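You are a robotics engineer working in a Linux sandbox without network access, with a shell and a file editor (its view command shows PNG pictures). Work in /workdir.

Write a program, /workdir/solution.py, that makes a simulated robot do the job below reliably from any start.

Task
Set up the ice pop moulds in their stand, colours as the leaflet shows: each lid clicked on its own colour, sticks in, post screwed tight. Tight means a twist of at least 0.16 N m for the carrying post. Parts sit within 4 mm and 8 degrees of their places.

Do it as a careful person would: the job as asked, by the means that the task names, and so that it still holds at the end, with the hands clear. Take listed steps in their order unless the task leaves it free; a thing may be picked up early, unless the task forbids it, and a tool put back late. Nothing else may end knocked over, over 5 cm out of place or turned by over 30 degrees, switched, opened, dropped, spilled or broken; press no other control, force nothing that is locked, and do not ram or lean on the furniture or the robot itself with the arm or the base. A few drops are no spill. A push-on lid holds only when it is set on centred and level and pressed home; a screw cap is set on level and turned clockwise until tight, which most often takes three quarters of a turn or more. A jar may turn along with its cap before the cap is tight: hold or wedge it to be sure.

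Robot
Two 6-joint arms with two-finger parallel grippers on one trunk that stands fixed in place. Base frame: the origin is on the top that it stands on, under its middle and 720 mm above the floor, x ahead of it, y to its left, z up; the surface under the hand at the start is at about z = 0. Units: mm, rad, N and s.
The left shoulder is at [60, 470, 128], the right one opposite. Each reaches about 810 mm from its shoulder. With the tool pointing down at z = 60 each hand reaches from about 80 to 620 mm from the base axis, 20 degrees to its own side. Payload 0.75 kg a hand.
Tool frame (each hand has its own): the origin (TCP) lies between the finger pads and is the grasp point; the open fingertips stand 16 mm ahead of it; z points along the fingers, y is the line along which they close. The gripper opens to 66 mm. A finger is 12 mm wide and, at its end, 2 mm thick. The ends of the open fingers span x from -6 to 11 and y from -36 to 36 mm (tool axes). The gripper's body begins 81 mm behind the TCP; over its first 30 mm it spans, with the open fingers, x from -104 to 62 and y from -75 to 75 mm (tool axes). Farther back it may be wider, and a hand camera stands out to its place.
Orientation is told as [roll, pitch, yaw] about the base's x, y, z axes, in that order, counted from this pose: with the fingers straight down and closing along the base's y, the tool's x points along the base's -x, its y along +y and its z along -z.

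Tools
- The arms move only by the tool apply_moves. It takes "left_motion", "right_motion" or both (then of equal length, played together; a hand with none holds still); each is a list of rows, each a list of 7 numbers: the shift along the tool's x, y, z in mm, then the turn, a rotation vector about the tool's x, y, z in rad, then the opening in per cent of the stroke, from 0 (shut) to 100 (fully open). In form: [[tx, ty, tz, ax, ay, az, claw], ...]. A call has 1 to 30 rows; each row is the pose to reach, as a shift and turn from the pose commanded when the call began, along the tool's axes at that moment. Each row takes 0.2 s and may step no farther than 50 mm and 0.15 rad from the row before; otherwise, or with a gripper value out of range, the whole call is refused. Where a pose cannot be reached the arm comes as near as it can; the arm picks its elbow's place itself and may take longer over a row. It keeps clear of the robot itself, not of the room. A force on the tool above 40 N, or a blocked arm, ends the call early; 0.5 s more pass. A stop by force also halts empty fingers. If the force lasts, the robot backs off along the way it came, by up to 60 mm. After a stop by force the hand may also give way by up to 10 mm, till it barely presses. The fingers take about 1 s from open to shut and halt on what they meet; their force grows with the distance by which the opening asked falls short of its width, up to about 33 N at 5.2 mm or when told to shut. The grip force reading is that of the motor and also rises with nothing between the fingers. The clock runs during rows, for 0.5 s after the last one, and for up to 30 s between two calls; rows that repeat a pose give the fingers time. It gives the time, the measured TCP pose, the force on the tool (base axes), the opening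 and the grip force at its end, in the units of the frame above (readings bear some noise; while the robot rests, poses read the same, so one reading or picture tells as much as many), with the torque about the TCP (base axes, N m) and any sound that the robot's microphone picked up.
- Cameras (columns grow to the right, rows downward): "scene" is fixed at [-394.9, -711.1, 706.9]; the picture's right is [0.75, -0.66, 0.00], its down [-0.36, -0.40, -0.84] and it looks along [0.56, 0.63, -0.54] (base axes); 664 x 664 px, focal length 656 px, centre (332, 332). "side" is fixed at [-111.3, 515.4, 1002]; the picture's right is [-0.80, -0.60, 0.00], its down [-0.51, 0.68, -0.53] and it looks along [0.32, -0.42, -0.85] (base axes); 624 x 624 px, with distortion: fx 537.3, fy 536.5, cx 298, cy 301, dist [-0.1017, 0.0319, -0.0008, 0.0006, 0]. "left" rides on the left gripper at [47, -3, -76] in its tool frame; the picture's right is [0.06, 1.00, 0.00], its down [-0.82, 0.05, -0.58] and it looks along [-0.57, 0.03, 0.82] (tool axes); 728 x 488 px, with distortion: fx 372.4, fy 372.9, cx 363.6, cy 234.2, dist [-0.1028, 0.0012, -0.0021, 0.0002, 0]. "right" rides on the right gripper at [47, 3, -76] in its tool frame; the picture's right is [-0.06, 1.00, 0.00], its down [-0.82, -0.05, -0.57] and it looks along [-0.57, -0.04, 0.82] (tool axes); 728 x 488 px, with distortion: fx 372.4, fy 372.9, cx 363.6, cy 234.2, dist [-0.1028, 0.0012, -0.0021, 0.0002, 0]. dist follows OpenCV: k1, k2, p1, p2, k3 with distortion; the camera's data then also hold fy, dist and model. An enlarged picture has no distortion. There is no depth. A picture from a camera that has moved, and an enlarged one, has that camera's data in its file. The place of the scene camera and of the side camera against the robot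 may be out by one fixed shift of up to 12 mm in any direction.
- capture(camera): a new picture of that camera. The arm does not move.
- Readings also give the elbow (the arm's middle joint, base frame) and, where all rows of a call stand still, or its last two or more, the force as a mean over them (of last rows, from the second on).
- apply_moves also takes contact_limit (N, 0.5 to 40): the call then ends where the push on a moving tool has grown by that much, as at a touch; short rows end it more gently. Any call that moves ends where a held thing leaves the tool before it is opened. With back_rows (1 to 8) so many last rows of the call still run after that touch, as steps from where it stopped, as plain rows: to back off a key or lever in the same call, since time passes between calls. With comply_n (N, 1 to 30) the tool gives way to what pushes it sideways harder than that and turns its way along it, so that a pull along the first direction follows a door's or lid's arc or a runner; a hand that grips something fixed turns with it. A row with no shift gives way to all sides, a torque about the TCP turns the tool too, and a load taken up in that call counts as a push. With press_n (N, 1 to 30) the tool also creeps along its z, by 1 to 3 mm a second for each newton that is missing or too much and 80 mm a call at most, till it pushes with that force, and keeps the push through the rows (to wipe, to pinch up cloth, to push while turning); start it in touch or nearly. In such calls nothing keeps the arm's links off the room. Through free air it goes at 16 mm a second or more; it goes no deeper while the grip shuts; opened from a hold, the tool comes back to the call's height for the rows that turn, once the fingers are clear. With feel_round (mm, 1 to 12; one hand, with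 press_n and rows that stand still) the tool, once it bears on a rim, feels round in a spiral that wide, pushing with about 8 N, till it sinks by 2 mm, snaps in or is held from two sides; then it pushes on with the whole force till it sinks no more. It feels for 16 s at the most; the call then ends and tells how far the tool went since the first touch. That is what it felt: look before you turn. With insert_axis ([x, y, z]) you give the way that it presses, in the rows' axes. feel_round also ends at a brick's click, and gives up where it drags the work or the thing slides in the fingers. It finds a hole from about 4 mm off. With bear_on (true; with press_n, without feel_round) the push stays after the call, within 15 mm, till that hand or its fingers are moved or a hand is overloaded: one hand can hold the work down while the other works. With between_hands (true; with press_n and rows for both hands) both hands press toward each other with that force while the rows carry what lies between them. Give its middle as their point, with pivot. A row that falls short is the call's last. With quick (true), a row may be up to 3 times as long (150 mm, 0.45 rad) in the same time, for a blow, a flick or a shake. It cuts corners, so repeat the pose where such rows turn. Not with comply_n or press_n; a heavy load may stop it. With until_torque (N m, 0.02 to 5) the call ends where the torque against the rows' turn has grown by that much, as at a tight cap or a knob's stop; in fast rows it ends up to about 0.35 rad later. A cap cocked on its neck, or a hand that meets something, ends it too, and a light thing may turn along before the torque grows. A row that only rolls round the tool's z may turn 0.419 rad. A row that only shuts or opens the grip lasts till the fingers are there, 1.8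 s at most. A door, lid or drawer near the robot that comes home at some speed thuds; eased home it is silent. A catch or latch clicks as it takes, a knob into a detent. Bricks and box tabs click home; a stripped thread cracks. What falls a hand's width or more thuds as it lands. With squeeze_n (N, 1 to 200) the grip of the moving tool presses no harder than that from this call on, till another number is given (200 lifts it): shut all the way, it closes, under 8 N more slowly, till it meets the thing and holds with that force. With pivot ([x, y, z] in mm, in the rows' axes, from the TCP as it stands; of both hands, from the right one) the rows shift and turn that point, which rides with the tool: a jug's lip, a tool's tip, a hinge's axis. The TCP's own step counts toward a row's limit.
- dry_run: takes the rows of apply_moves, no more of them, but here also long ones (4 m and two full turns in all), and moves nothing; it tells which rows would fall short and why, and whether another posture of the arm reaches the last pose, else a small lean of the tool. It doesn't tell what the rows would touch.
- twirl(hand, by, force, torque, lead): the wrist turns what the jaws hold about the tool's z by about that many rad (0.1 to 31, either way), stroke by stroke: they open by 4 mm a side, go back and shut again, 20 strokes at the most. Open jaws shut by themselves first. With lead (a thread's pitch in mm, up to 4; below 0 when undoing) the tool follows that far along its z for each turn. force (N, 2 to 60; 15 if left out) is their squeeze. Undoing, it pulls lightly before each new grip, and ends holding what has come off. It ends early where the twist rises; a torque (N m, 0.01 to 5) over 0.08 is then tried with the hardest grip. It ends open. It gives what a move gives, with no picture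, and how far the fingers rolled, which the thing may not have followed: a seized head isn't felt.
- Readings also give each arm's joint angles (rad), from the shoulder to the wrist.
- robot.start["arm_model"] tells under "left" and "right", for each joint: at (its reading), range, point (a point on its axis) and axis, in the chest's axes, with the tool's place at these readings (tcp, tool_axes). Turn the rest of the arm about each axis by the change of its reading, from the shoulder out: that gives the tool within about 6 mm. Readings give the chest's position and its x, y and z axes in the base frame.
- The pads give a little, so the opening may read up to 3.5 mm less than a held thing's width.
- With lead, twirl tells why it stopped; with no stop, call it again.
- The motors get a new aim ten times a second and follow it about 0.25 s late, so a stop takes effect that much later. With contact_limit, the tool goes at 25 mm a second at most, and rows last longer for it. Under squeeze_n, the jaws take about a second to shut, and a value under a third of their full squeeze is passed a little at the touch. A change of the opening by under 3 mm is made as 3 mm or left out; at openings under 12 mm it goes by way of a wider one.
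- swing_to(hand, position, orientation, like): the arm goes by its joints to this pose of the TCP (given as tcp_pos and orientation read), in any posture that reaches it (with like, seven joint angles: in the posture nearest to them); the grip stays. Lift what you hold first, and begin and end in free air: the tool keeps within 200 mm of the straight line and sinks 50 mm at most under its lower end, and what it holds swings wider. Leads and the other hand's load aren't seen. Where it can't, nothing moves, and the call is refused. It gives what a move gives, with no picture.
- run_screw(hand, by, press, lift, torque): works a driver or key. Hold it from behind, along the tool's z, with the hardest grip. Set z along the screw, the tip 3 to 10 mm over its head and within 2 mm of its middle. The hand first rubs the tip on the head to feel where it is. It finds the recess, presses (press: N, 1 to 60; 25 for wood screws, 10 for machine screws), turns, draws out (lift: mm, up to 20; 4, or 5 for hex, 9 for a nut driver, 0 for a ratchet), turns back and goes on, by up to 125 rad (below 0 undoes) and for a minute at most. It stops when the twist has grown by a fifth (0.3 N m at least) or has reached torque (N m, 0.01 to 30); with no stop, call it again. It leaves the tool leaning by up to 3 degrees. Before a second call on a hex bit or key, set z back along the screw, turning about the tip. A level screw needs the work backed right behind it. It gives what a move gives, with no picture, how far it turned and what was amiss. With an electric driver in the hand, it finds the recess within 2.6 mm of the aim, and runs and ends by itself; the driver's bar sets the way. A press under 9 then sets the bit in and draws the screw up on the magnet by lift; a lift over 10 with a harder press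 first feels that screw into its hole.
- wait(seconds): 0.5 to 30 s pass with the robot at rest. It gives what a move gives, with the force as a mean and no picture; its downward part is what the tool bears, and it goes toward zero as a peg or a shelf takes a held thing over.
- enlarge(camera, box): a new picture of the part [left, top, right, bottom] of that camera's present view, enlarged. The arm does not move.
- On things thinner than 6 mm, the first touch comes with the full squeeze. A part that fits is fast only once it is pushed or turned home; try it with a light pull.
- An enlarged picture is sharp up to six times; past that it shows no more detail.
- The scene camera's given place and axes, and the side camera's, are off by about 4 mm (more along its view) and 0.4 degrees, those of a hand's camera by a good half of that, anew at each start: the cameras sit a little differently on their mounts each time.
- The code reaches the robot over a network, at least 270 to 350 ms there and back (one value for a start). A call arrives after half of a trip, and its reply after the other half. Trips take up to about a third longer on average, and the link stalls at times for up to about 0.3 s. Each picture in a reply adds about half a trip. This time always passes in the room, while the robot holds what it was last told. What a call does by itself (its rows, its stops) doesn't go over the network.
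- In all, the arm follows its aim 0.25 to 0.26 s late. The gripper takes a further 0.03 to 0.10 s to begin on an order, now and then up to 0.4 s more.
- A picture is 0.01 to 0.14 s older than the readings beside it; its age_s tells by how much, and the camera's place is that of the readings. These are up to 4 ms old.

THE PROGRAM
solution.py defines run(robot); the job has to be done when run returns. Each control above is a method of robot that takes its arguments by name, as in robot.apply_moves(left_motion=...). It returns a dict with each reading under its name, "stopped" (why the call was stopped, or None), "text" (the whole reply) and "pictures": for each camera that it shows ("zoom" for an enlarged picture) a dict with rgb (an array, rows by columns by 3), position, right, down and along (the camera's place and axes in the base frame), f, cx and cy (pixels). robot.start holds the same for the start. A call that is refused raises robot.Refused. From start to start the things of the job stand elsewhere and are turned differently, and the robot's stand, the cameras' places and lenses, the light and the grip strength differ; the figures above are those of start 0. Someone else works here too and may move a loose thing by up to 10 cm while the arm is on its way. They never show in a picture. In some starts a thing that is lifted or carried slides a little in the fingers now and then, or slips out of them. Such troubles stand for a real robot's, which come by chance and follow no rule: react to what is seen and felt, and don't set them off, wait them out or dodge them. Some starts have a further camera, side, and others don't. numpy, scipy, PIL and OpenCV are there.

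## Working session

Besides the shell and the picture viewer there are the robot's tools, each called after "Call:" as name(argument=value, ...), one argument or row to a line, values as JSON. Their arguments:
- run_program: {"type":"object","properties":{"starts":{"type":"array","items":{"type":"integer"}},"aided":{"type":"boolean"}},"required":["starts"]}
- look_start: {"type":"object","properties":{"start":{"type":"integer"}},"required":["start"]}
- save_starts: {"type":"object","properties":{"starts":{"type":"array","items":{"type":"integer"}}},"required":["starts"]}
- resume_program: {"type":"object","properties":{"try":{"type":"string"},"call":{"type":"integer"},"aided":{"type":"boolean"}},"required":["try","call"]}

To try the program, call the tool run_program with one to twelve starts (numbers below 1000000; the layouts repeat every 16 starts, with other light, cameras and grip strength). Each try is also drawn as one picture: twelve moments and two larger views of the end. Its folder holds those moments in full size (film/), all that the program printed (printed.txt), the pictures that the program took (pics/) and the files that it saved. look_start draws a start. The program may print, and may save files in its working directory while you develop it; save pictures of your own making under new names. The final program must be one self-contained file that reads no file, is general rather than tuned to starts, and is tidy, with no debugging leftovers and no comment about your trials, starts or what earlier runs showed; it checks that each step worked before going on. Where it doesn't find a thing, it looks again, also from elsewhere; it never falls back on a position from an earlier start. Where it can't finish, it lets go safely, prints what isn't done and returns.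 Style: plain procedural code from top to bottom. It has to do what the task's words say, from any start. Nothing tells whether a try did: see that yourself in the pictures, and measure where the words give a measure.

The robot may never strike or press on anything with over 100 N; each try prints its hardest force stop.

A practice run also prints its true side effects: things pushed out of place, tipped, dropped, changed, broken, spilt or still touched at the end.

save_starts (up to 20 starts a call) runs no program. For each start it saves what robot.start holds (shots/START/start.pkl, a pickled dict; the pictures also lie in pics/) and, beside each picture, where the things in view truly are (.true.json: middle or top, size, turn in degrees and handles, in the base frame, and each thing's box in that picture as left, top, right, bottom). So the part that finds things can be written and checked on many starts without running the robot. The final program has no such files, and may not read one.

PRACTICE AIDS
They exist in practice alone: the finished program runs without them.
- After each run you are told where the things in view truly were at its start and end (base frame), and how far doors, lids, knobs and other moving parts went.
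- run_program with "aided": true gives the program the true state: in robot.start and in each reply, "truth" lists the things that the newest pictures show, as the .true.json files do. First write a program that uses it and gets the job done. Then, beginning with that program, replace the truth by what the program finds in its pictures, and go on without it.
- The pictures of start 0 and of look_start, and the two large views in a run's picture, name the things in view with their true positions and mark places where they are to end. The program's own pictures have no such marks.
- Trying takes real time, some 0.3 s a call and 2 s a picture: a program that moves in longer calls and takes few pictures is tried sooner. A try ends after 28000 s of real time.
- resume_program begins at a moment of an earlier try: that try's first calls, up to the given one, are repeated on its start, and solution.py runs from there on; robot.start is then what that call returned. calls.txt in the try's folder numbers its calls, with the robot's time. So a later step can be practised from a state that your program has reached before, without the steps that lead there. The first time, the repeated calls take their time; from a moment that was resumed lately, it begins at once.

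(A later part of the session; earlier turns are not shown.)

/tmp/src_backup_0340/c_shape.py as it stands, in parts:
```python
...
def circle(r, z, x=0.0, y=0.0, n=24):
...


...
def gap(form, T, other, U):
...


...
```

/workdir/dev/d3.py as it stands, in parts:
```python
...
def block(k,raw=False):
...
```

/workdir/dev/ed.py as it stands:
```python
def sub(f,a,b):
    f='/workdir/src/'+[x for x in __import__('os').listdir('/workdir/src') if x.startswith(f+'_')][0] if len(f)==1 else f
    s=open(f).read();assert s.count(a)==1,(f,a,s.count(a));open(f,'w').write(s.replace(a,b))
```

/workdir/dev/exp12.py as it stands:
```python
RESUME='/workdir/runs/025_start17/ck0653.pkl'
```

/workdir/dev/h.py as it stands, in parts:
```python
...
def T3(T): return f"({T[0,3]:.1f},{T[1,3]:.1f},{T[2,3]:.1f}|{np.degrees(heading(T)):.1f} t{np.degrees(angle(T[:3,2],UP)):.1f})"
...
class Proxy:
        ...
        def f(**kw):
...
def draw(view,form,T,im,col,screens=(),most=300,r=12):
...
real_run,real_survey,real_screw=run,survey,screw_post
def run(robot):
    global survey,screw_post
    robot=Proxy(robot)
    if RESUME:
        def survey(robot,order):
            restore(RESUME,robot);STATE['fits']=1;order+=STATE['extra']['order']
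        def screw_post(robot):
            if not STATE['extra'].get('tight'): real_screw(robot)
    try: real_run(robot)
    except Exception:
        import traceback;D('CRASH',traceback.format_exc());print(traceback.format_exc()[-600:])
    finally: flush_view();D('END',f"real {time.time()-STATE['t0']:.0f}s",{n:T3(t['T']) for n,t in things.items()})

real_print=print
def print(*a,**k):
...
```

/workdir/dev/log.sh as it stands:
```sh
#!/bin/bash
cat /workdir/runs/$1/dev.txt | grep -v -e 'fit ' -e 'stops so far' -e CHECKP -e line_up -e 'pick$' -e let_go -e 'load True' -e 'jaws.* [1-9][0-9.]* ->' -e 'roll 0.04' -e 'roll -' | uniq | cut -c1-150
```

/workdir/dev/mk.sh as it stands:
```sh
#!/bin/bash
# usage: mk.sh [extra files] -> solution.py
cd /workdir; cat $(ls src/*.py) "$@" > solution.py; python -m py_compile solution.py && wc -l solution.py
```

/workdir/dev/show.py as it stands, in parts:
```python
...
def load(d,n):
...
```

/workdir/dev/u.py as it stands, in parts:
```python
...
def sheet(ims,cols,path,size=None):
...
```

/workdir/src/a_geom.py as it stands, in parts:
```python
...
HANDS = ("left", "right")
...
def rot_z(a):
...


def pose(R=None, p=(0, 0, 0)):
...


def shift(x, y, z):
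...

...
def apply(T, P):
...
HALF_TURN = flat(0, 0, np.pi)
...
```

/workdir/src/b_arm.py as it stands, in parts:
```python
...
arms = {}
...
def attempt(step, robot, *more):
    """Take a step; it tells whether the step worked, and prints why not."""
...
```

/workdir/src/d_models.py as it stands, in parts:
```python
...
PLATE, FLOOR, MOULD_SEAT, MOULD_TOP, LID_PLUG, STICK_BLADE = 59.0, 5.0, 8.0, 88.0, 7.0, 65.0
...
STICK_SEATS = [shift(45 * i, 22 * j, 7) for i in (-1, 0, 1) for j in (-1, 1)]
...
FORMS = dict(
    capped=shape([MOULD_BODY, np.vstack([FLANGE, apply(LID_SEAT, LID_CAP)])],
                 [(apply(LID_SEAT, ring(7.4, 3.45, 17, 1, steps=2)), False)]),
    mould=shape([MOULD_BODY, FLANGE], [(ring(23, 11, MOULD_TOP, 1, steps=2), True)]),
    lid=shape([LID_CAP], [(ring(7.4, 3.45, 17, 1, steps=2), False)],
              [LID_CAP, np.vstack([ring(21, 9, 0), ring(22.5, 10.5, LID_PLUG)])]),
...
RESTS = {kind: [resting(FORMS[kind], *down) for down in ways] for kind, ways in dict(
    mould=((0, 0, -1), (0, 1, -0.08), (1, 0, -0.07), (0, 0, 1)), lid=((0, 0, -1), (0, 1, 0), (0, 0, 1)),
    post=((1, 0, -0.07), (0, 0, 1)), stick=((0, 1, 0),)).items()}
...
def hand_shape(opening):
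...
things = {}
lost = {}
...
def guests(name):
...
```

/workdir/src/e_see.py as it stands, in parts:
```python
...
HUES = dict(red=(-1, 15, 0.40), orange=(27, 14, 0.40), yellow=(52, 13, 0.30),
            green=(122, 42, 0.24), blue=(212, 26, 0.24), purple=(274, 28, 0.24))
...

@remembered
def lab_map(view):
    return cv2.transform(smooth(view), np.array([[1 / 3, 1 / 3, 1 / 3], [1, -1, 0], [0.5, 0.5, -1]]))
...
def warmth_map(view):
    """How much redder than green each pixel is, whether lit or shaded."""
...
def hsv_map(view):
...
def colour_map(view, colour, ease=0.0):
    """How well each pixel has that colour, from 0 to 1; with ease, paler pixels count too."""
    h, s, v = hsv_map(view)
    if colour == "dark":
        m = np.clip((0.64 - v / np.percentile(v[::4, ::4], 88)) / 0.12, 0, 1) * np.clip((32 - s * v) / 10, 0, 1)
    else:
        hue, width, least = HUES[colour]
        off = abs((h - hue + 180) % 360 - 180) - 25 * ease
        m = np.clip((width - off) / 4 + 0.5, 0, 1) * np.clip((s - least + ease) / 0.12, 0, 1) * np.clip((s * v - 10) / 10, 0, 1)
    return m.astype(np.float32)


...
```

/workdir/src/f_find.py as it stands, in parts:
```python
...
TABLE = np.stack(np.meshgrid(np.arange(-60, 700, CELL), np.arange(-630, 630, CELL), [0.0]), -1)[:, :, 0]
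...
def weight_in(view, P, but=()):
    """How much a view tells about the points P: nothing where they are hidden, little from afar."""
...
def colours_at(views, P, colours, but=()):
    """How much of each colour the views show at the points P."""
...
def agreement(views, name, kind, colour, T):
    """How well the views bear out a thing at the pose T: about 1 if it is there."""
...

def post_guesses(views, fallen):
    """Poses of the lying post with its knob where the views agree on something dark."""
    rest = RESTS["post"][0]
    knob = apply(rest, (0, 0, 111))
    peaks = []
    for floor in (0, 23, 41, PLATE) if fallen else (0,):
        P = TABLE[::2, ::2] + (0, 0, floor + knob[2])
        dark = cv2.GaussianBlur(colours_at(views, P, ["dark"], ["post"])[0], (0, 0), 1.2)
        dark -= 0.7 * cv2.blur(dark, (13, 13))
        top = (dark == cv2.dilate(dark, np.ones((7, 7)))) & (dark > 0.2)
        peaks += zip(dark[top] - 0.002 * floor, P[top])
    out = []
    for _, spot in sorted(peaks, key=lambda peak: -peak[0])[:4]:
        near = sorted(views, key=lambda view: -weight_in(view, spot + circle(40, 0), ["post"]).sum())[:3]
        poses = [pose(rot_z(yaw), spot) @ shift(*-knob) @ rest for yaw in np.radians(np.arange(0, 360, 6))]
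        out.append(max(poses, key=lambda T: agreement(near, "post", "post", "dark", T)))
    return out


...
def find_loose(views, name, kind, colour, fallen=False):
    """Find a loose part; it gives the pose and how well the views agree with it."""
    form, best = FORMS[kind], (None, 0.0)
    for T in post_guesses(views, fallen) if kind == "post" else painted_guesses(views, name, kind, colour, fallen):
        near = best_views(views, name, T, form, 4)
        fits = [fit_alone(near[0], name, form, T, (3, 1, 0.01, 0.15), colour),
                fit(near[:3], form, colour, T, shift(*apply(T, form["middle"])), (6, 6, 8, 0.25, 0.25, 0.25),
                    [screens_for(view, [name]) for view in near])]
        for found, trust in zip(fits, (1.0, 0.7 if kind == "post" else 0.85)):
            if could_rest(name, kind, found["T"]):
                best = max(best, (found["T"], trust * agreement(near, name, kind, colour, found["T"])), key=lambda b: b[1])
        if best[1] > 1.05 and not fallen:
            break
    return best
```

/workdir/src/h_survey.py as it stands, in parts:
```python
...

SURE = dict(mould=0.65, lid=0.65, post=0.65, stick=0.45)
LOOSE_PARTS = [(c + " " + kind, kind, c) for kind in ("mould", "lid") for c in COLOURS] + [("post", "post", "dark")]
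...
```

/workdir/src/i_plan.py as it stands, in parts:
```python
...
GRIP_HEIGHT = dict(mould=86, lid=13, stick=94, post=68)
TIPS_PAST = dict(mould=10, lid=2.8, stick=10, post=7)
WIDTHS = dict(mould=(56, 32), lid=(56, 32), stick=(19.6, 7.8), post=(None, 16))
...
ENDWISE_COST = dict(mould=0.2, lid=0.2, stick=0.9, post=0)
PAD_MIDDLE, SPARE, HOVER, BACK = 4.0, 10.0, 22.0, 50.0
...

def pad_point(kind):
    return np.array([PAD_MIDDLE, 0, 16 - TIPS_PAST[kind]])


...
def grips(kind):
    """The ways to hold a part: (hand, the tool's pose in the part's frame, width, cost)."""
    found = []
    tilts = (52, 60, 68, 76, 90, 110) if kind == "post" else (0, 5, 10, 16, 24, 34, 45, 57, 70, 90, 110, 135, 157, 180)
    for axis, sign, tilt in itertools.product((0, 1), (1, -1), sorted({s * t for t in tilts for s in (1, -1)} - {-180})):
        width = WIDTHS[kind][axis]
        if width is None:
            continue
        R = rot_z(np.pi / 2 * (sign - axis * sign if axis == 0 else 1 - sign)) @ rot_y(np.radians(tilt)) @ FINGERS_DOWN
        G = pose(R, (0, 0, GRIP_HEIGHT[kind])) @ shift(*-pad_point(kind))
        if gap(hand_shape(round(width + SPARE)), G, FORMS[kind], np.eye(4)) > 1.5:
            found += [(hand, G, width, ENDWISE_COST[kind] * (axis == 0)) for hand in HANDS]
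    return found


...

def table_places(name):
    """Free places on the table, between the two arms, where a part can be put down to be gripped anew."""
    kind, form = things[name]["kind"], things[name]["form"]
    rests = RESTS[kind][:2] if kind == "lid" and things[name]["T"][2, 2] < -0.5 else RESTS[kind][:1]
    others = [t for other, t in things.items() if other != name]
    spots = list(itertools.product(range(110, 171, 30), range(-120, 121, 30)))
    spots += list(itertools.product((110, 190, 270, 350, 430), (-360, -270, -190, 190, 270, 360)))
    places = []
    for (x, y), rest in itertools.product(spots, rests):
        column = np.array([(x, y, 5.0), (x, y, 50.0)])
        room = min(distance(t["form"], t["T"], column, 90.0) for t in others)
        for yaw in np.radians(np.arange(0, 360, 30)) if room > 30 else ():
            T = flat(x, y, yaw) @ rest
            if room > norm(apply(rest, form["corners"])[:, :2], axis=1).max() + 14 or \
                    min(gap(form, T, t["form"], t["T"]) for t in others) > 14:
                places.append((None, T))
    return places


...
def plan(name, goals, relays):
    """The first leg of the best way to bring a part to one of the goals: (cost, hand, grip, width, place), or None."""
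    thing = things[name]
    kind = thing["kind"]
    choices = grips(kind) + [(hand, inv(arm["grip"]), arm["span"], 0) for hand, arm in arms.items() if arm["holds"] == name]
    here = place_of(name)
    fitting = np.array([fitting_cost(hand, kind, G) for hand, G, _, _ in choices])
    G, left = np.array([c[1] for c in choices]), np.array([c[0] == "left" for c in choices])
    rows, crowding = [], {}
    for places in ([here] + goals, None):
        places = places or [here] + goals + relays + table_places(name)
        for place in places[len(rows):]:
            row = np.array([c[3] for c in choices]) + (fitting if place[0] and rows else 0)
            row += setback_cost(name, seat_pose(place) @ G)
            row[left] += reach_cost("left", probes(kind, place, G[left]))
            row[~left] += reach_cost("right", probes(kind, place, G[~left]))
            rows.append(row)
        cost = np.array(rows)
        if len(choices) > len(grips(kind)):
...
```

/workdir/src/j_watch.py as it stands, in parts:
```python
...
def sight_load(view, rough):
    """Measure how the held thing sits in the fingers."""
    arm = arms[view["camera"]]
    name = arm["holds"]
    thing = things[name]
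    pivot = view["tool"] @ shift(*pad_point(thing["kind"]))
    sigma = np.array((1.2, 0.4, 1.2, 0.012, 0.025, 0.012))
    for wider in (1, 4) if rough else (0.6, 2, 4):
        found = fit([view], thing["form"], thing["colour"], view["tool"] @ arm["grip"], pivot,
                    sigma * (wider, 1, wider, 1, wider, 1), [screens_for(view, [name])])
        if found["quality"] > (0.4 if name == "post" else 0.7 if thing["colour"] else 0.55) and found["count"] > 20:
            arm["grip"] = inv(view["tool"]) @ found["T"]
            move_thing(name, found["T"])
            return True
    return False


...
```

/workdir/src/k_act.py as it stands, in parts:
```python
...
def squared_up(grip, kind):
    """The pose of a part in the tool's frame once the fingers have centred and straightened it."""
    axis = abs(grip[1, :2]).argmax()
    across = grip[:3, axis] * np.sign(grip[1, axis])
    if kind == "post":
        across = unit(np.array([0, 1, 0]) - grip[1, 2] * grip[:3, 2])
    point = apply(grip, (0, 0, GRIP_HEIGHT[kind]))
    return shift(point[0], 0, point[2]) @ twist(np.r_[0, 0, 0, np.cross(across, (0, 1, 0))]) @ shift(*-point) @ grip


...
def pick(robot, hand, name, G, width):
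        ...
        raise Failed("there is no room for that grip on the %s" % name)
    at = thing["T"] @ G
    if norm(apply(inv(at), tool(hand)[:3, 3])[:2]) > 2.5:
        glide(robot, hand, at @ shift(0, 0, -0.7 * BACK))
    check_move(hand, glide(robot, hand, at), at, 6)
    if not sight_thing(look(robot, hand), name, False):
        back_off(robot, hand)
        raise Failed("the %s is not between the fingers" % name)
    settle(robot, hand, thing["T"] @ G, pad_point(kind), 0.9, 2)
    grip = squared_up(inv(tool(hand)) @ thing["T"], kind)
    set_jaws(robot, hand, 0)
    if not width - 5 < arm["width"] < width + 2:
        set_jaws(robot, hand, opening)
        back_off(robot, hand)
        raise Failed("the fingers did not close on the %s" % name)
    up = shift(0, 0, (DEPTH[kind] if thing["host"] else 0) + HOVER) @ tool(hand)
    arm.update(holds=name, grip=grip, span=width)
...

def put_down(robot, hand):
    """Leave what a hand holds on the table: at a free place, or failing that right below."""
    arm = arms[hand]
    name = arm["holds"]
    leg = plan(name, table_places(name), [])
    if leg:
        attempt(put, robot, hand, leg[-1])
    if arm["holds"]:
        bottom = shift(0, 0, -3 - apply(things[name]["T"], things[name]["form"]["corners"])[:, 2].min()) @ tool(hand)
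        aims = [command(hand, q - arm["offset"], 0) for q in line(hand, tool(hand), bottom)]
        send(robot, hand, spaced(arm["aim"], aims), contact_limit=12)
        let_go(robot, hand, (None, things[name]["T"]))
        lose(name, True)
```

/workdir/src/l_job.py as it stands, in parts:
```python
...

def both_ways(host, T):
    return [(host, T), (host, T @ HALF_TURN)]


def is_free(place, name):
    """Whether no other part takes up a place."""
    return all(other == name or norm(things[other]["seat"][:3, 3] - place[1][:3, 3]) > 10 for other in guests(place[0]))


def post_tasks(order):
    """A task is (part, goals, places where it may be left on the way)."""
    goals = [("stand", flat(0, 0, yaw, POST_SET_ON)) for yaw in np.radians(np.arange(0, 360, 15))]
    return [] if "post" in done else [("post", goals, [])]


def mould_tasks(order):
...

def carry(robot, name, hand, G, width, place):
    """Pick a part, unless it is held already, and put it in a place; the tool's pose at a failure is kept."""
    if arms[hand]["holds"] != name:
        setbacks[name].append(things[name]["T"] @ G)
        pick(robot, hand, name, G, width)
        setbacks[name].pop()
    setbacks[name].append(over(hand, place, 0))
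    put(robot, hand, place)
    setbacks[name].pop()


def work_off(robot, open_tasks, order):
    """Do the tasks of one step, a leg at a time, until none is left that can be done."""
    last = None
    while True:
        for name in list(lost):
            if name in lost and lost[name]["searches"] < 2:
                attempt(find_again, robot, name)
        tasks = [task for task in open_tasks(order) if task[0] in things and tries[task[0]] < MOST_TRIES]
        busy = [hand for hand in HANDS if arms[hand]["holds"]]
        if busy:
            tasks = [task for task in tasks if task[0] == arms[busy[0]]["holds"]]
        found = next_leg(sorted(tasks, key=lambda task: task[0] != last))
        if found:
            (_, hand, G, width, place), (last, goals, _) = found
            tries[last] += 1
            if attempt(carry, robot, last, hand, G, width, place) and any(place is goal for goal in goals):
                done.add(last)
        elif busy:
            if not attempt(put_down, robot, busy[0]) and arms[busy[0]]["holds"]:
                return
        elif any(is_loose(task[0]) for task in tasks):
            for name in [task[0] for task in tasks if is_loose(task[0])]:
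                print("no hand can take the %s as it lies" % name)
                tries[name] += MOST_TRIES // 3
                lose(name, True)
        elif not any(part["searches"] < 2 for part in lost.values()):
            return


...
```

```bash
cd /workdir; dev/log.sh 032_start17 | tail -70; ls runs/032_start17 | tr '\n' ' '; cat dev/show.py dev/lib.py dev/sticks.py
```

```text
[653 0] PUT DOWN
[654 1587]   !! apply_moves stopped in row 1 (left hand): the force on the tool changed by as much as was asked; the commanded pose now lies on the ro
[657 1592] LOST stick 1 True
[657 1592] find_again
[663 1605] CRASH Traceback (most recent call last):
  File "solution.py", line 2214, in run
    try: real_run(robot)
         ~~~~~~~~^^^^^^^
  File "solution.py", line 2109, in run
    work_off(robot, post_tasks, order)
    ~~~~~~~~^^^^^^^^^^^^^^^^^^^^^^^^^^
  File "solution.py", line 2070, in work_off
    attempt(find_again, robot, name)
    ~~~~~~~^^^^^^^^^^^^^^^^^^^^^^^^^
  File "solution.py", line 122, in attempt
    step(robot, *more)
    ~~~~^^^^^^^^^^^^^^
  File "solution.py", line 2166, in g
    try: o=f(*a,**k)
           ~^^^^^^^^
  File "solution.py", line 1690, in find_again
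    recall_part(views, name)
    ~~~~~~~~~~~^^^^^^^^^^^^^
  File "solution.py", line 2166, in g
    try: o=f(*a,**k)
           ~^^^^^^^^
  File "solution.py", line 1661, in recall_part
    T, sure = find_loose(views, name, part["kind"], part["colour"], part["fallen"])
              ~~~~~~~~~~^^^^^^^^^^^^^^^^^^^^^^^^^^^^^^^^^^^^^^^^^^^^^^^^^^^^^^^^^^^
  File "solution.py", line 1074, in find_loose
    for T in post_guesses(views, fallen) if kind == "post" else painted_guesses(views, name, kind, colour, fallen):
                                                                ~~~~~~~~~~~~~~~^^^^^^^^^^^^^^^^^^^^^^^^^^^^^^^^^^^
  File "solution.py", line 1046, in painted_guesses
    found = [guess for view in views for guess in guesses(view, name, kind, colour, fallen)]
                                                  ~~~~~~~^^^^^^^^^^^^^^^^^^^^^^^^^^^^^^^^^^
  File "solution.py", line 991, in guesses
    for patch, rest in itertools.product(vivid_and_pale_patches(view, colour), rests):
                                         ~~~~~~~~~~~~~~~~~~~~~~^^^^^^^^^^^^^^
  File "solution.py", line 964, in vivid_and_pale_patches
    vivid = patches(view, colour)
  File "solution.py", line 955, in patches
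    mask = (colour_map(view, colour, ease) > 0.5).astype(np.uint8)
            ~~~~~~~~~~^^^^^^^^^^^^^^^^^^^^
  File "solution.py", line 496, in recall
    maps[key] = maps.pop(key) if key in maps else make(view, *more)
                                                  ~~~~^^^^^^^^^^^^^
  File "solution.py", line 611, in colour_map
    hue, width, least = HUES[colour]
                        ~~~~^^^^^^^^
KeyError: None

[663 1605] PRINT      ~~~~~~~~~~~~~~~~~~~~~~^^^^^^^^^^^^^^
  File "solution.py", line 964, in vivid_and_pale_patches
    vivid = patches(view, colour)
  File "solution.py", line 955, in patches
    mask = (colour_map(view, colour, ease) > 0.5).astype(np.uint8)
            ~~~~~~~~~~^^^^^^^^^^^^^^^^^^^^
  File "solution.py", line 496, in recall
    maps[key] = maps.pop(key) if key in maps else make(view, *more)
                                                  ~~~~^^^^^^^^^^^^^
  File "solution.py", line 611, in colour_map
    hue, width, least = HUES[colour]
                        ~~~~^^^^^^^^
KeyError: None

[663 1605] END real 12s {'robot': '(0.0,0.0,0.0|0.0 t0.0)', 'stand': '(279.2,21.7,-0.2|90.3 t0.0)', 'leaflet': '(497.7,18.1,0.0|-2.5 t0.0)', 'block': 
calls.txt dev.txt film film.png pics printed.txt s0660.jpg s0663.jpg solution.py v0660.pkl v0663.pkl # usage: show.py run_dir:n,n,... [..] [-c cols] [-s scale] [-k x0,y0,x1,y1]  -> v/a.png (annotated if there, else drawn from the pickle)
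exec(open('/workdir/dev/lib.py').read())
import os
def seats():
    for n,t in things.items():
        if t['host'] and 'seat' not in t:
            L=inv(things[t['host']]['T'])@t['T']
            c=dict(mould=SLOTS,lid=[LID_SEAT],stick=STICK_SEATS if t['host']=='block' else [STICK_SEAT],post=[level(L)@shift(0,0,64)])[t['kind']]
            t['seat']=min([S@H for S in c for H in (np.eye(4),HALF_TURN)],key=lambda S:norm(S[:3,3]-L[:3,3])+50*norm(S[:3,0]-L[:3,0]))
def load(d,n):
    c=pickle.load(open(f'/workdir/runs/{d}/v{n:04d}.pkl','rb'))
    things.clear();things.update({n:dict(t,form=FORMS[t['kind']]) for n,t in c['things'].items()});arms.update(c['arms']);fixed_cameras.update(c['fixed'])
    seats()
    if not open_views: open_views.update(pickle.load(open(sorted(glob.glob(f'/workdir/runs/{d}/ck*.pkl') or glob.glob('/workdir/runs/022_start0/ck*.pkl'))[0],'rb'))['open'])
    return dict(c['view'],rgb=cv2.imdecode(c['png'],1),number=next(view_numbers))
if __name__=='__main__' and sys.argv[0].endswith('show.py'):
    a=sys.argv[1:];opt={'-c':'3','-s':'1','-k':None,'-r':'0'}
    for k in list(opt):
        if k in a: i=a.index(k);opt[k]=a[i+1];del a[i:i+2]
    ims=[]
    for x in a:
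        d,ns=x.split(':');have=sorted(int(f[-8:-4]) for f in glob.glob(f'/workdir/runs/{d}/v*.pkl'))
        for n in ns.split(','):
            sel=[h for h in have if int(n.split('-')[0])<=h<=int(n.split('-')[-1])] if n[0]!='l' else have[-int(n[1:]):]
            for n in sel:
                f=f'/workdir/runs/{d}/s{n:04d}.jpg'
                im=load(d,n)['rgb'] if opt['-r']=='1' else cv2.imread(f)[...,::-1] if os.path.exists(f) else drawall(load(d,n))
                if opt['-k']: x0,y0,x1,y1=map(int,opt['-k'].split(','));im=im[y0:y1,x0:x1]
                im=cv2.resize(im,None,fx=float(opt['-s']),fy=float(opt['-s']),interpolation=cv2.INTER_AREA if float(opt['-s'])<1 else cv2.INTER_CUBIC)
                cv2.putText(im,str(n),(3,14),0,0.5,(0,0,255),1,cv2.LINE_AA);ims.append(im)
    sheet(ims,min(int(opt['-c']),len(ims)),'/workdir/v/a.png')
import glob,pickle,sys,json,time
exec(''.join(open(f).read() for f in sorted(glob.glob('/workdir/src/*.py'))))
sys.path.insert(0,'/workdir/dev');from u import sheet
np.set_printoptions(precision=2,suppress=True,linewidth=170)
def draw(view,form,T,im=None,col=(255,0,255),screens=(),most=300,r=14):
    im=view['rgb'].astype(np.uint8).copy() if im is None else im
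    e=outline(view,form,T,screens,most)
    if len(e['X']):
        for u in pixels(view,apply(T,e['X'])): cv2.circle(im,(int(u[0]*16),int(u[1]*16)),r,col,-1,cv2.LINE_AA,4)
    return im
def drawall(view):
    im=view['rgb'].astype(np.uint8).copy()
    for n,t in things.items():
        if n!='robot': draw(view,t['form'],t['T'],im,(255,0,255) if t['colour'] not in('purple','red') else (0,255,255),screens_for(view,[n]),120 if t['kind'] in('lid','mould','stick') else 300,12)
    return im
def truth(s):
    o={};st=[]
    for c in('scene','side','left','right'):
        t=json.load(open(f'/workdir/shots/{s%16}/pics/000_{c}.true.json'))
        for x in (t if isinstance(t,list) else t['things']):
            if 'stick' in x['name']:
                if x['centre'] not in [y['centre'] for y in st]: st.append(x)
            else: o[x['name']]=x
    return o,st
def T3(T): return f"({T[0,3]:.1f},{T[1,3]:.1f},{T[2,3]:.1f}|{np.degrees(heading(T)):.1f} t{np.degrees(angle(T[:3,2],UP)):.1f})"
import re,sys
for d in sys.argv[1:]:
    L=open(f'/workdir/runs/{d}/dev.txt').read().split('\n');cur=None
    for l in L:
        m=re.search(r'plan (stick \d) .*\) [\d.]+ (\w+) (\S+) (\w+ lid|None)',l)
        if ' plan ' in l: cur=m and f'{m.group(2)[0]} {m.group(3):5s} {m.group(4)[:3]}';seen=[];st=[]
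        if not cur: continue
        if 'line_up' in l: seen=[];st=[]
        m=re.search(r'fit (capped|stick) q(\S+) n(\d+) seen(\S+)',l)
        if m: seen.append(m.group(1)[0]+m.group(2)[1:]+'/'+m.group(4)[1:])
        m=re.search(r'settle (\[.*?\])',l)
        if m: st.append(m.group(1))
        m=re.search(r'\[(\d+) .*lower 57.0 -> (\S+) (\w+)',l)
        if m: print(d[-2:],m.group(1),cur,m.group(2),m.group(3)[0],st[-1],*seen)
```

```bash
cd /workdir; python dev/show.py 032_start17:660,663 -c 2 -r 1; ls runs/025_start19 | tail -30 | tr '\n' ' '; ls runs/032_start17/film runs/032_start17/pics | tr '\n' ' '
```

```text
v0776.pkl v0781.pkl v0789.pkl v0793.pkl v0801.pkl v0805.pkl v0813.pkl v0817.pkl v0826.pkl v0830.pkl v0838.pkl v0842.pkl v0849.pkl v0851.pkl v0856.pkl v0862.pkl v0868.pkl v0873.pkl v0880.pkl v0886.pkl v0893.pkl v0902.pkl v0911.pkl v0916.pkl v0922.pkl v0925.pkl v0932.pkl v0936.pkl v0951.pkl v0954.pkl runs/032_start17/film: 00_1582s.png 01_1582s.png 02_1582s.png 03_1582s.png 04_1582s.png 05_1582s.png 06_1606s.png 07_1606s.png 08_1606s.png 09_1606s.png 10_1606s.png 11_1606s.png  runs/032_start17/pics: 720_left.json 720_left.png 723_left.json 723_left.png 
```

View /workdir/v/a.png

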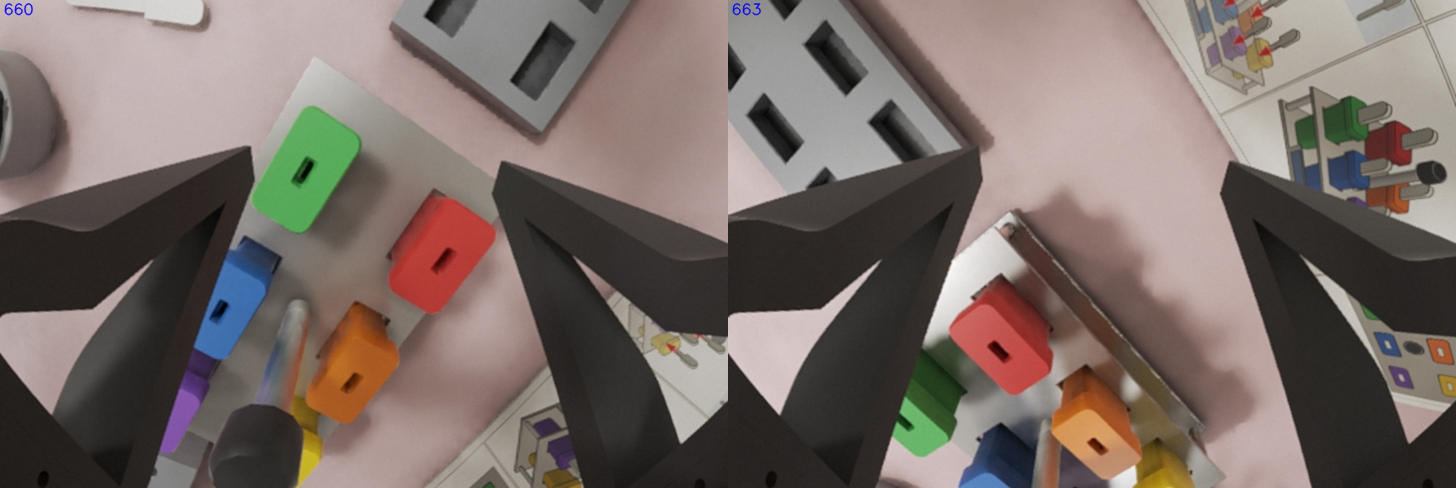

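```bash
cd /workdir; grep -n -e LOST -e FAILED -e 'PUT' -e PRINT runs/025_start19/dev.txt | tail -20; cat > dev/t20.py <<'E'
exec(open('/workdir/dev/show.py').read().split("if __name__")[0])
ims=[]
for d,n in (('032_start17',660),('025_start19',951),('025_start19',954),('025_start19',936)):
    v=load(d,n);W=warmth_map(v);h,s,val=hsv_map(v)
    print(d,n,np.percentile(W[::4,::4],[10,30,50,70,90]),np.percentile(val,[50,88,98]))
    ims+=[v['rgb'],cv2.cvtColor(np.clip(W*1000+60,0,255).astype(np.uint8),cv2.COLOR_GRAY2RGB)]
sheet([cv2.resize(i,None,fx=.55,fy=.55) for i in ims],4,'/workdir/v/a.png')
E
python dev/t20.py
```

```text
649:[773 1862] FAILED in put the purple lid did not go in
661:[786 1888] FAILED in put the purple lid did not go in
672:[798 1911] FAILED in put the purple lid did not go in
683:[810 1934] FAILED in put the purple lid did not go in
694:[822 1959] FAILED in put the purple lid did not go in
705:[835 1989] FAILED in put the purple lid did not go in
723:[852 2025] FAILED in pick the right hand did not get there (None)
728:[858 2049] FAILED in pick the right hand did not get there (None)
733:[864 2071] FAILED in pick the right hand did not get there (None)
738:[870 2093] FAILED in pick the right hand did not get there (None)
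743:[875 2111] FAILED in pick the right hand did not get there (None)
748:[882 2137] FAILED in pick the right hand did not get there (None)
753:[888 2159] FAILED in pick the right hand did not get there (None)
758:[895 2184] FAILED in pick the right hand did not get there (None)
763:[904 2218] FAILED in pick the right hand did not get there (None)
768:[913 2251] FAILED in pick the right hand did not get there (None)
773:[918 2265] FAILED in pick the right hand did not get there (None)
791:[941 2325] FAILED in put the stick 1 did not go in
793:[941 2325] PUT DOWN
798:[945 2362] LOST stick 1 True
032_start17 660 [0.01 0.05 0.08 0.11 0.17] [136.22 189.   199.69]
025_start19 951 [0.05 0.09 0.12 0.16 0.23] [137.24 207.03 225.17]
025_start19 954 [0.06 0.09 0.11 0.17 0.23] [147.23 193.97 211.28]
025_start19 936 [0.03 0.04 0.06 0.11 0.16] [102.15 172.63 195.76]
```

View /workdir/v/a.png

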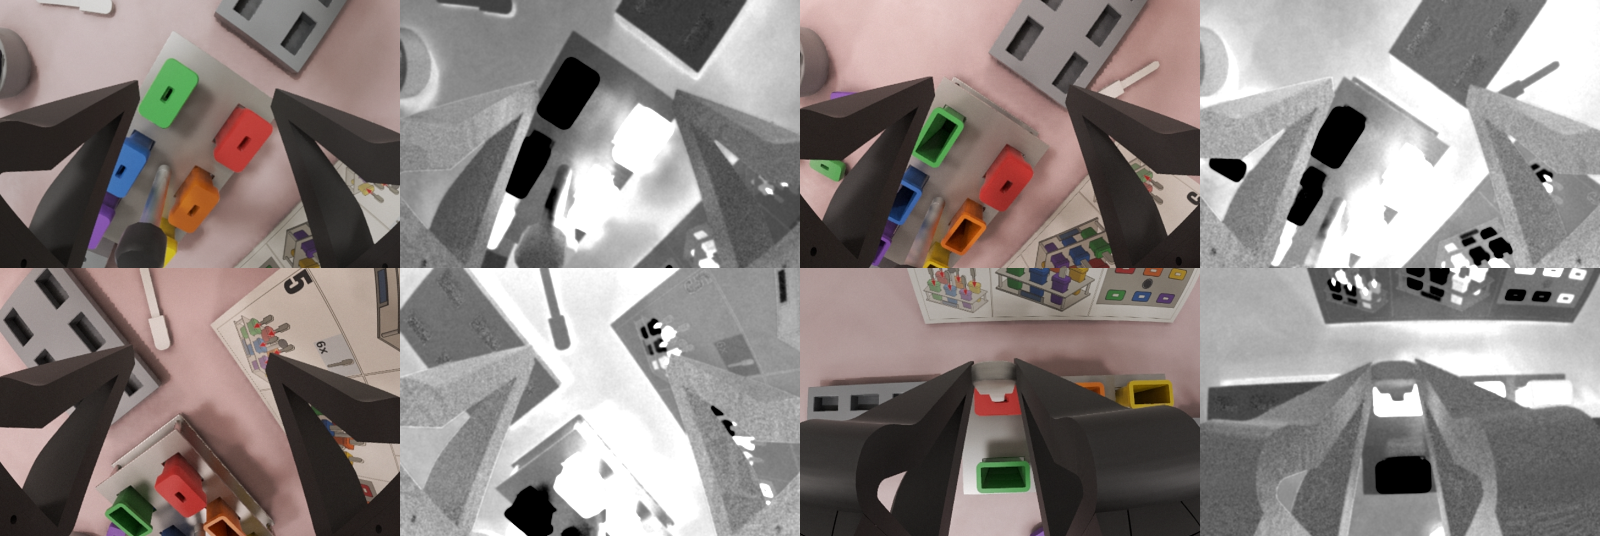

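```bash
cd /workdir; cat > /tmp/e.py <<'E'
exec(open('/workdir/dev/ed.py').read())
sub('e','''        m = np.clip((0.64 - v / np.percentile(v[::4, ::4], 88)) / 0.12, 0, 1) * np.clip((32 - s * v) / 10, 0, 1)
''','''        m = np.clip((0.64 - v / np.percentile(v[::4, ::4], 88)) / 0.12, 0, 1) * np.clip((32 - s * v) / 10, 0, 1)
    elif colour == "pale":
        cooler, brighter = -standing_out(500 * warmth_map(view) + 60) / 20, standing_out(lab_map(view)[..., 0]) / 25
        m = np.clip(cooler + brighter - 0.4, 0, 1) * np.clip(brighter + 1.2, 0, 1) * np.clip((0.3 - s) / 0.08, 0, 1)
''')
sub('e','''@remembered
def hsv_map''','''def standing_out(image):
    """By how much each pixel's value exceeds those round it."""
    return image - cv2.medianBlur(np.clip(image, 0, 255).astype(np.uint8), 91)


@remembered
def hsv_map''')
sub('f','''def post_guesses(views, fallen):
    """Poses of the lying post with its knob where the views agree on something dark."""
    rest = RESTS["post"][0]
    knob = apply(rest, (0, 0, 111))
    peaks = []
    for floor in (0, 23, 41, PLATE) if fallen else (0,):
        P = TABLE[::2, ::2] + (0, 0, floor + knob[2])
        dark = cv2.GaussianBlur(colours_at(views, P, ["dark"], ["post"])[0], (0, 0), 1.2)
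        dark -= 0.7 * cv2.blur(dark, (13, 13))
        top = (dark == cv2.dilate(dark, np.ones((7, 7)))) & (dark > 0.2)
        peaks += zip(dark[top] - 0.002 * floor, P[top])
    out = []
    for _, spot in sorted(peaks, key=lambda peak: -peak[0])[:4]:
        near = sorted(views, key=lambda view: -weight_in(view, spot + circle(40, 0), ["post"]).sum())[:3]
        poses = [pose(rot_z(yaw), spot) @ shift(*-knob) @ rest for yaw in np.radians(np.arange(0, 360, 6))]
        out.append(max(poses, key=lambda T: agreement(near, "post", "post", "dark", T)))
    return out
''','''def head_guesses(views, name, kind, colour, fallen):
    """Poses of a lying post or stick with its thick end where the views agree on its colour."""
    rest = RESTS[kind][0]
    head = apply(rest, (0, 0, dict(post=111, stick=86)[kind]))
    peaks = []
    for floor in (0, 23, 41, PLATE) if fallen else (0,):
        P = TABLE[::2, ::2] + (0, 0, floor + head[2])
        share = cv2.GaussianBlur(colours_at(views, P, [colour], [name])[0], (0, 0), 1.2)
        share -= 0.7 * cv2.blur(share, (13, 13))
        top = (share == cv2.dilate(share, np.ones((7, 7)))) & (share > 0.2)
        peaks += zip(share[top] - 0.002 * floor, P[top])
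    out = []
    for _, spot in sorted(peaks, key=lambda peak: -peak[0])[:5]:
        near = sorted(views, key=lambda view: -weight_in(view, spot + circle(40, 0), [name]).sum())[:3]
        poses = [pose(rot_z(yaw), spot) @ shift(*-head) @ rest for yaw in np.radians(np.arange(0, 360, 6))]
        out.append(max(poses, key=lambda T: agreement(near, name, kind, colour, T)))
    return out
''')
sub('f','''    form, best = FORMS[kind], (None, 0.0)
    for T in post_guesses(views, fallen) if kind == "post" else painted_guesses(views, name, kind, colour, fallen):
''','''    form, best = FORMS[kind], (None, 0.0)
    for T in (painted_guesses if colour in HUES else head_guesses)(views, name, kind, colour, fallen):
''')
sub('f','zip(fits, (1.0, 0.7 if kind == "post" else 0.85))','zip(fits, (1.0, 0.85 if colour in HUES else 0.7))')
sub('j','part["kind"], part["colour"], part["fallen"])','part["kind"], part["colour"] or "pale", part["fallen"])')
E
python /tmp/e.py; cat > dev/t21.py <<'E'
exec(open('/workdir/dev/show.py').read().split("if __name__")[0])
ims=[]
for d,ns in (('032_start17',(660,663)),('025_start19',(951,954)),('025_start19',(954,)),('032_start17',(663,)),('025_start17',(652,641))):
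    have=sorted(int(f[-8:-4]) for f in glob.glob(f'/workdir/runs/{d}/v*.pkl'))
    vs=[load(d,min(have,key=lambda h:abs(h-n))) for n in ns];t=time.time()
    T,s=find_loose(vs,'stick 9','stick','pale',True)
    print(d,ns,T is not None and (T3(T),apply(T,(0,0,54)).round(1)),round(s,2),round(time.time()-t,1))
    v=vs[0]
    ims+=[draw(v,FORMS['stick'],T) if T is not None else v['rgb'],cv2.cvtColor((colour_map(v,'pale')*255).astype(np.uint8),cv2.COLOR_GRAY2RGB)]
sheet([cv2.resize(i,None,fx=.5,fy=.5) for i in ims],4,'/workdir/v/a.png')
E
python dev/t21.py
```

```text
032_start17 (660, 663) ('(506.8,128.3,9.1|177.3 t89.5)', array([504.3,  74.3,   9.6])) 0.61 4.2
025_start19 (951, 954) ('(435.7,281.2,2.7|154.2 t90.2)', array([412.2, 232.6,   2.5])) 1.16 4.6
025_start19 (954,) ('(435.7,281.2,2.7|154.2 t90.2)', array([412.2, 232.6,   2.5])) 1.14 2.5
032_start17 (663,) ('(349.5,320.2,26.8|176.0 t90.0)', array([345.7, 266.3,  26.8])) 0.57 2.2
025_start17 (652, 641) ('(-70.8,149.3,4.0|-173.0 t90.0)', array([-64.3,  95.7,   4. ])) 0.46 4.1
```

View /workdir/v/a.png

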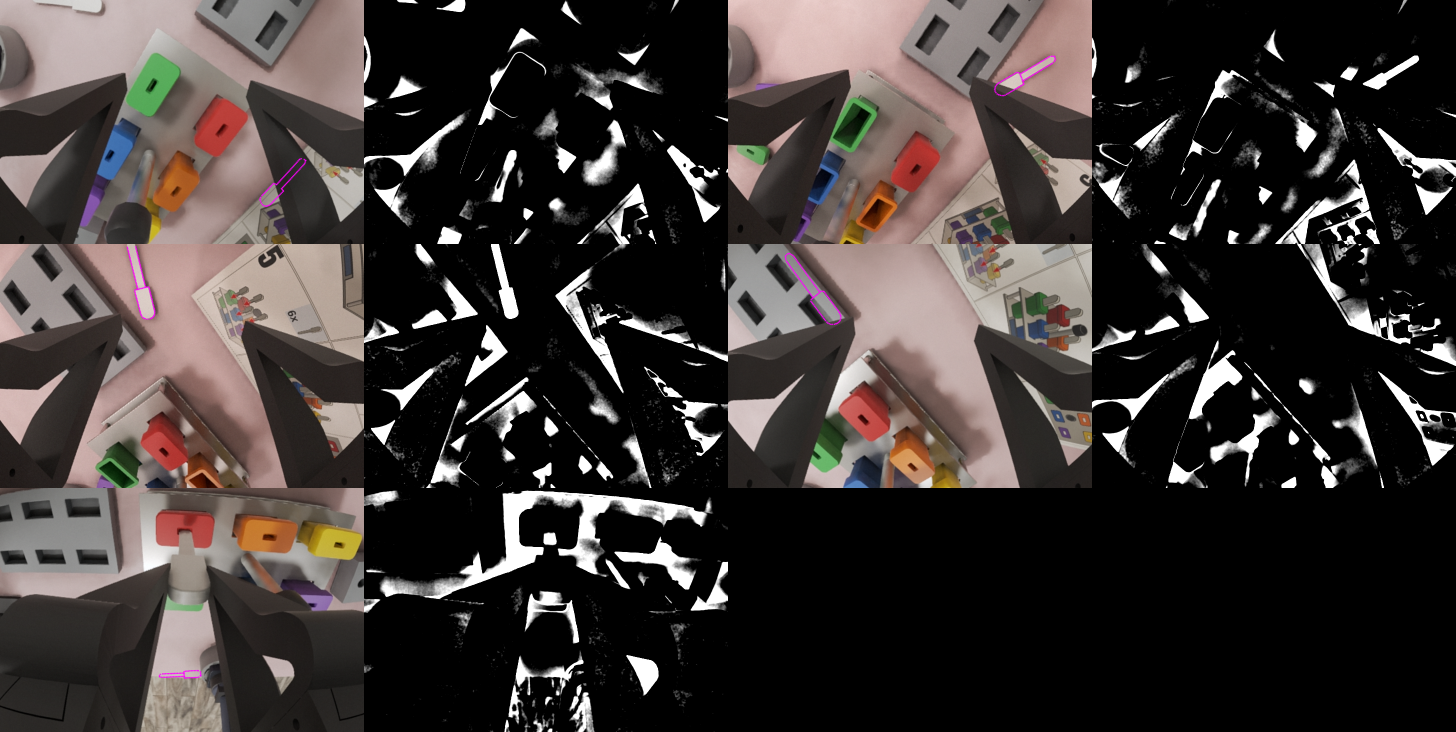

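```bash
cd /workdir; cat > /tmp/e.py <<'E'
exec(open('/workdir/dev/ed.py').read())
sub('h','stick=0.45)','stick=0.8)')
sub('i','''def pad_point(kind):
    return np.array([PAD_MIDDLE, 0, 16 - TIPS_PAST[kind]])
''','''def held_point(kind, grip):
    """Where the fingers take hold of a part at this pose in the tool's frame."""
    return apply(grip, (0, 0, GRIP_HEIGHT[kind]))
''')
sub('i','''        G = pose(R, (0, 0, GRIP_HEIGHT[kind])) @ shift(*-pad_point(kind))
        if gap(hand_shape(round(width + SPARE)), G, FORMS[kind], np.eye(4)) > 1.5:
            found += [(hand, G, width, ENDWISE_COST[kind] * (axis == 0)) for hand in HANDS]
''','''        depths = [(TIPS_PAST[kind], ENDWISE_COST[kind] * (axis == 0))]
        if kind == "stick" and axis == 0 and 40 < abs(tilt) < 60:
            depths.append((TIPS_PAST["lying stick"], 2.0))
        for past, cost in depths:
            G = pose(R, (0, 0, GRIP_HEIGHT[kind])) @ shift(-PAD_MIDDLE, 0, past - 16)
            if gap(hand_shape(round(width + SPARE)), G, FORMS[kind], np.eye(4)) > 1.5:
                found += [(hand, G, width, cost) for hand in HANDS]
''')
sub('i','TIPS_PAST = dict(mould=10, lid=2.8, stick=10, post=7)','TIPS_PAST = {"mould": 10, "lid": 2.8, "stick": 10, "lying stick": -1.2, "post": 7}')
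sub('i','''def table_places(name):
    """Free places on the table, between the two arms, where a part can be put down to be gripped anew."""
    kind, form = things[name]["kind"], things[name]["form"]
''','''def both_ways(host, T):
    return [(host, T), (host, T @ HALF_TURN)]


def is_free(place, name):
    """Whether no other part takes up a place."""
    return all(other == name or norm(things[other]["seat"][:3, 3] - place[1][:3, 3]) > 10 for other in guests(place[0]))


def spare_places(name):
    """Free places where a part can be put down to be gripped anew: on the table, or for a stick in the block."""
    kind, form = things[name]["kind"], things[name]["form"]
    if kind == "stick":
        return [place for seat in STICK_SEATS for place in both_ways("block", seat) if is_free(place, name)]
''')
sub('i','relays + table_places(name)','relays + spare_places(name)')
sub('l','''def both_ways(host, T):
    return [(host, T), (host, T @ HALF_TURN)]


def is_free(place, name):
    """Whether no other part takes up a place."""
    return all(other == name or norm(things[other]["seat"][:3, 3] - place[1][:3, 3]) > 10 for other in guests(place[0]))


''','')
sub('j','shift(*pad_point(thing["kind"]))','shift(*held_point(thing["kind"], arm["grip"]))')
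sub('k','    point = apply(grip, (0, 0, GRIP_HEIGHT[kind]))\n','    point = held_point(kind, grip)\n')
sub('k','thing["T"] @ G, pad_point(kind), 0.9, 2)','thing["T"] @ G, held_point(kind, inv(G)), 0.9, 2)')
sub('k','''    """Leave what a hand holds on the table: at a free place, or failing that right below."""
    arm = arms[hand]
    name = arm["holds"]
    leg = plan(name, table_places(name), [])
    if leg:
        attempt(put, robot, hand, leg[-1])
    if arm["holds"]:
''','''    """Leave what a hand holds at a free place, or failing that right below."""
    arm = arms[hand]
    name = arm["holds"]
    for _ in range(3):
        leg = arm["holds"] and plan(name, spare_places(name), [])
        if leg:
            attempt(carry, robot, name, *leg[1:])
    if arm["holds"]:
''')
# move carry
s=open('/workdir/src/l_job.py').read();i=s.index('def carry(');j=s.index('def work_off(')
c=s[i:j];open('/workdir/src/l_job.py','w').write(s[:i]+s[j:])
sub('k','def put_down(',c+'def put_down(')
sub('/workdir/dev/h.py','''        def screw_post(robot):
            if not STATE['extra'].get('tight'): real_screw(robot)
''','''        def screw_post(robot):
            if not STATE['extra'].get('tight') and not guests('red mould'): real_screw(robot)
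        real_work=work_off
        def work_off(robot,f,order):
            held=[things[a['holds']]['kind'] for a in arms.values() if a['holds']]+[p['kind'] for p in lost.values()]
            if held and not f.__name__.startswith(held[0]) and not STATE.get('begun'): return
            STATE['begun']=1;real_work(robot,f,order)
''')
sub('/workdir/dev/h.py','global survey,screw_post','global survey,screw_post,work_off')
E
python /tmp/e.py; grep -n "pad_point\|table_places" src/*.py dev/h.py; dev/mk.sh dev/h.py dev/exp12.py; grep -n -B2 -A2 "^ *653" runs/025_start17/calls.txt | cut -c1-150; grep -n CHECKPOINT runs/025_start17/dev.txt | sed -n '18,26p'
```

```text
2245 solution.py
651-651 1579.8 s apply_moves
652-652 1581.6 s apply_moves
653:653 1584.2 s apply_moves
654-654 1588.8 s apply_moves
655-655 1593.2 s apply_moves
555:[552 1330] CHECKPOINT  real 1002s
601:[582 1408] CHECKPOINT  real 1056s
639:[606 1469] CHECKPOINT  real 1092s
667:[620 1495] CHECKPOINT  real 1116s
682:[630 1526] CHECKPOINT  real 1133s
705:[642 1558] CHECKPOINT  real 1155s
727:[653 1584] CHECKPOINT  real 1176s
737:[657 1596] CHECKPOINT  real 1183s
760:[669 1625] CHECKPOINT  real 1198s
```

Call:
resume_program(
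  try="025_start17",
  call=653,
)

```text
start 17: the program ran to its end; ended at 5191 s after 1123 calls; force stops 7, the hardest at 40 N; side effects: none; picture: runs/033_start17/film.png
truly, at the start (base frame, mm): red mould middle [489.0, 274.0, 44.0], turned -87.0 degrees; pop stick middle [270.0, -247.0, 61.0], turned -82.0 degrees; orange mould middle [395.0, 111.0, 44.0], turned 102.0 degrees; pop stick middle [276.0, -291.0, 61.0], turned -82.0 degrees; yellow mould middle [435.0, 207.0, 44.0], turned 174.0 degrees; pop stick middle [282.0, -336.0, 61.0], turned -82.0 degrees; green mould middle [220.0, 485.0, 44.0], turned -171.0 degrees; pop stick middle [226.0, -253.0, 61.0], turned -82.0 degrees; blue mould middle [397.0, 446.0, 44.0], turned 44.0 degrees; pop stick middle [233.0, -297.0, 61.0], turned -82.0 degrees; purple mould middle [120.0, 284.0, 44.0], turned 154.0 degrees; pop stick middle [239.0, -342.0, 61.0], turned -82.0 degrees; red lid middle [379.0, -263.0, 9.0], turned -74.0 degrees; orange lid middle [151.0, -282.0, 9.0], turned 124.0 degrees; yellow lid middle [345.0, -461.0, 9.0], turned -141.0 degrees; green lid middle [410.0, -83.0, 9.0], turned -121.0 degrees
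truly, at the end (base frame, mm): red mould middle [315.0, 105.0, 52.0], turned -90.0 degrees; pop stick middle [146.0, -315.0, 4.0], turned -92.0 degrees; orange mould middle [315.0, 19.0, 52.0], turned -90.0 degrees; pop stick middle [315.0, 104.0, 94.0], turned -91.0 degrees; yellow mould middle [315.0, -64.0, 52.0], turned 90.0 degrees; pop stick middle [210.0, -335.0, 53.0], turned -84.0 degrees; green mould middle [235.0, 104.0, 52.0], turned 90.0 degrees; pop stick middle [167.0, 116.0, 7.0], turned -74.0 degrees; blue mould middle [234.0, 19.0, 52.0], turned -90.0 degrees; pop stick middle [225.0, -251.0, 61.0], turned -83.0 degrees; purple mould middle [235.0, -64.0, 52.0], turned 90.0 degrees; pop stick middle [218.0, -404.0, 4.0], turned -161.0 degrees; red lid middle [315.0, 105.0, 98.0], turned -91.0 degrees; orange lid middle [315.0, 19.0, 98.0], turned -90.0 degrees; yellow lid middle [315.0, -64.0, 98.0], turned 90.0 degrees; green lid middle [235.0, 104.0, 98.0], turned 89.0 degrees
not done: the orange lid has no stick; the yellow lid has no stick; the green lid has no stick; the blue lid has no stick; the purple lid has no stick
```

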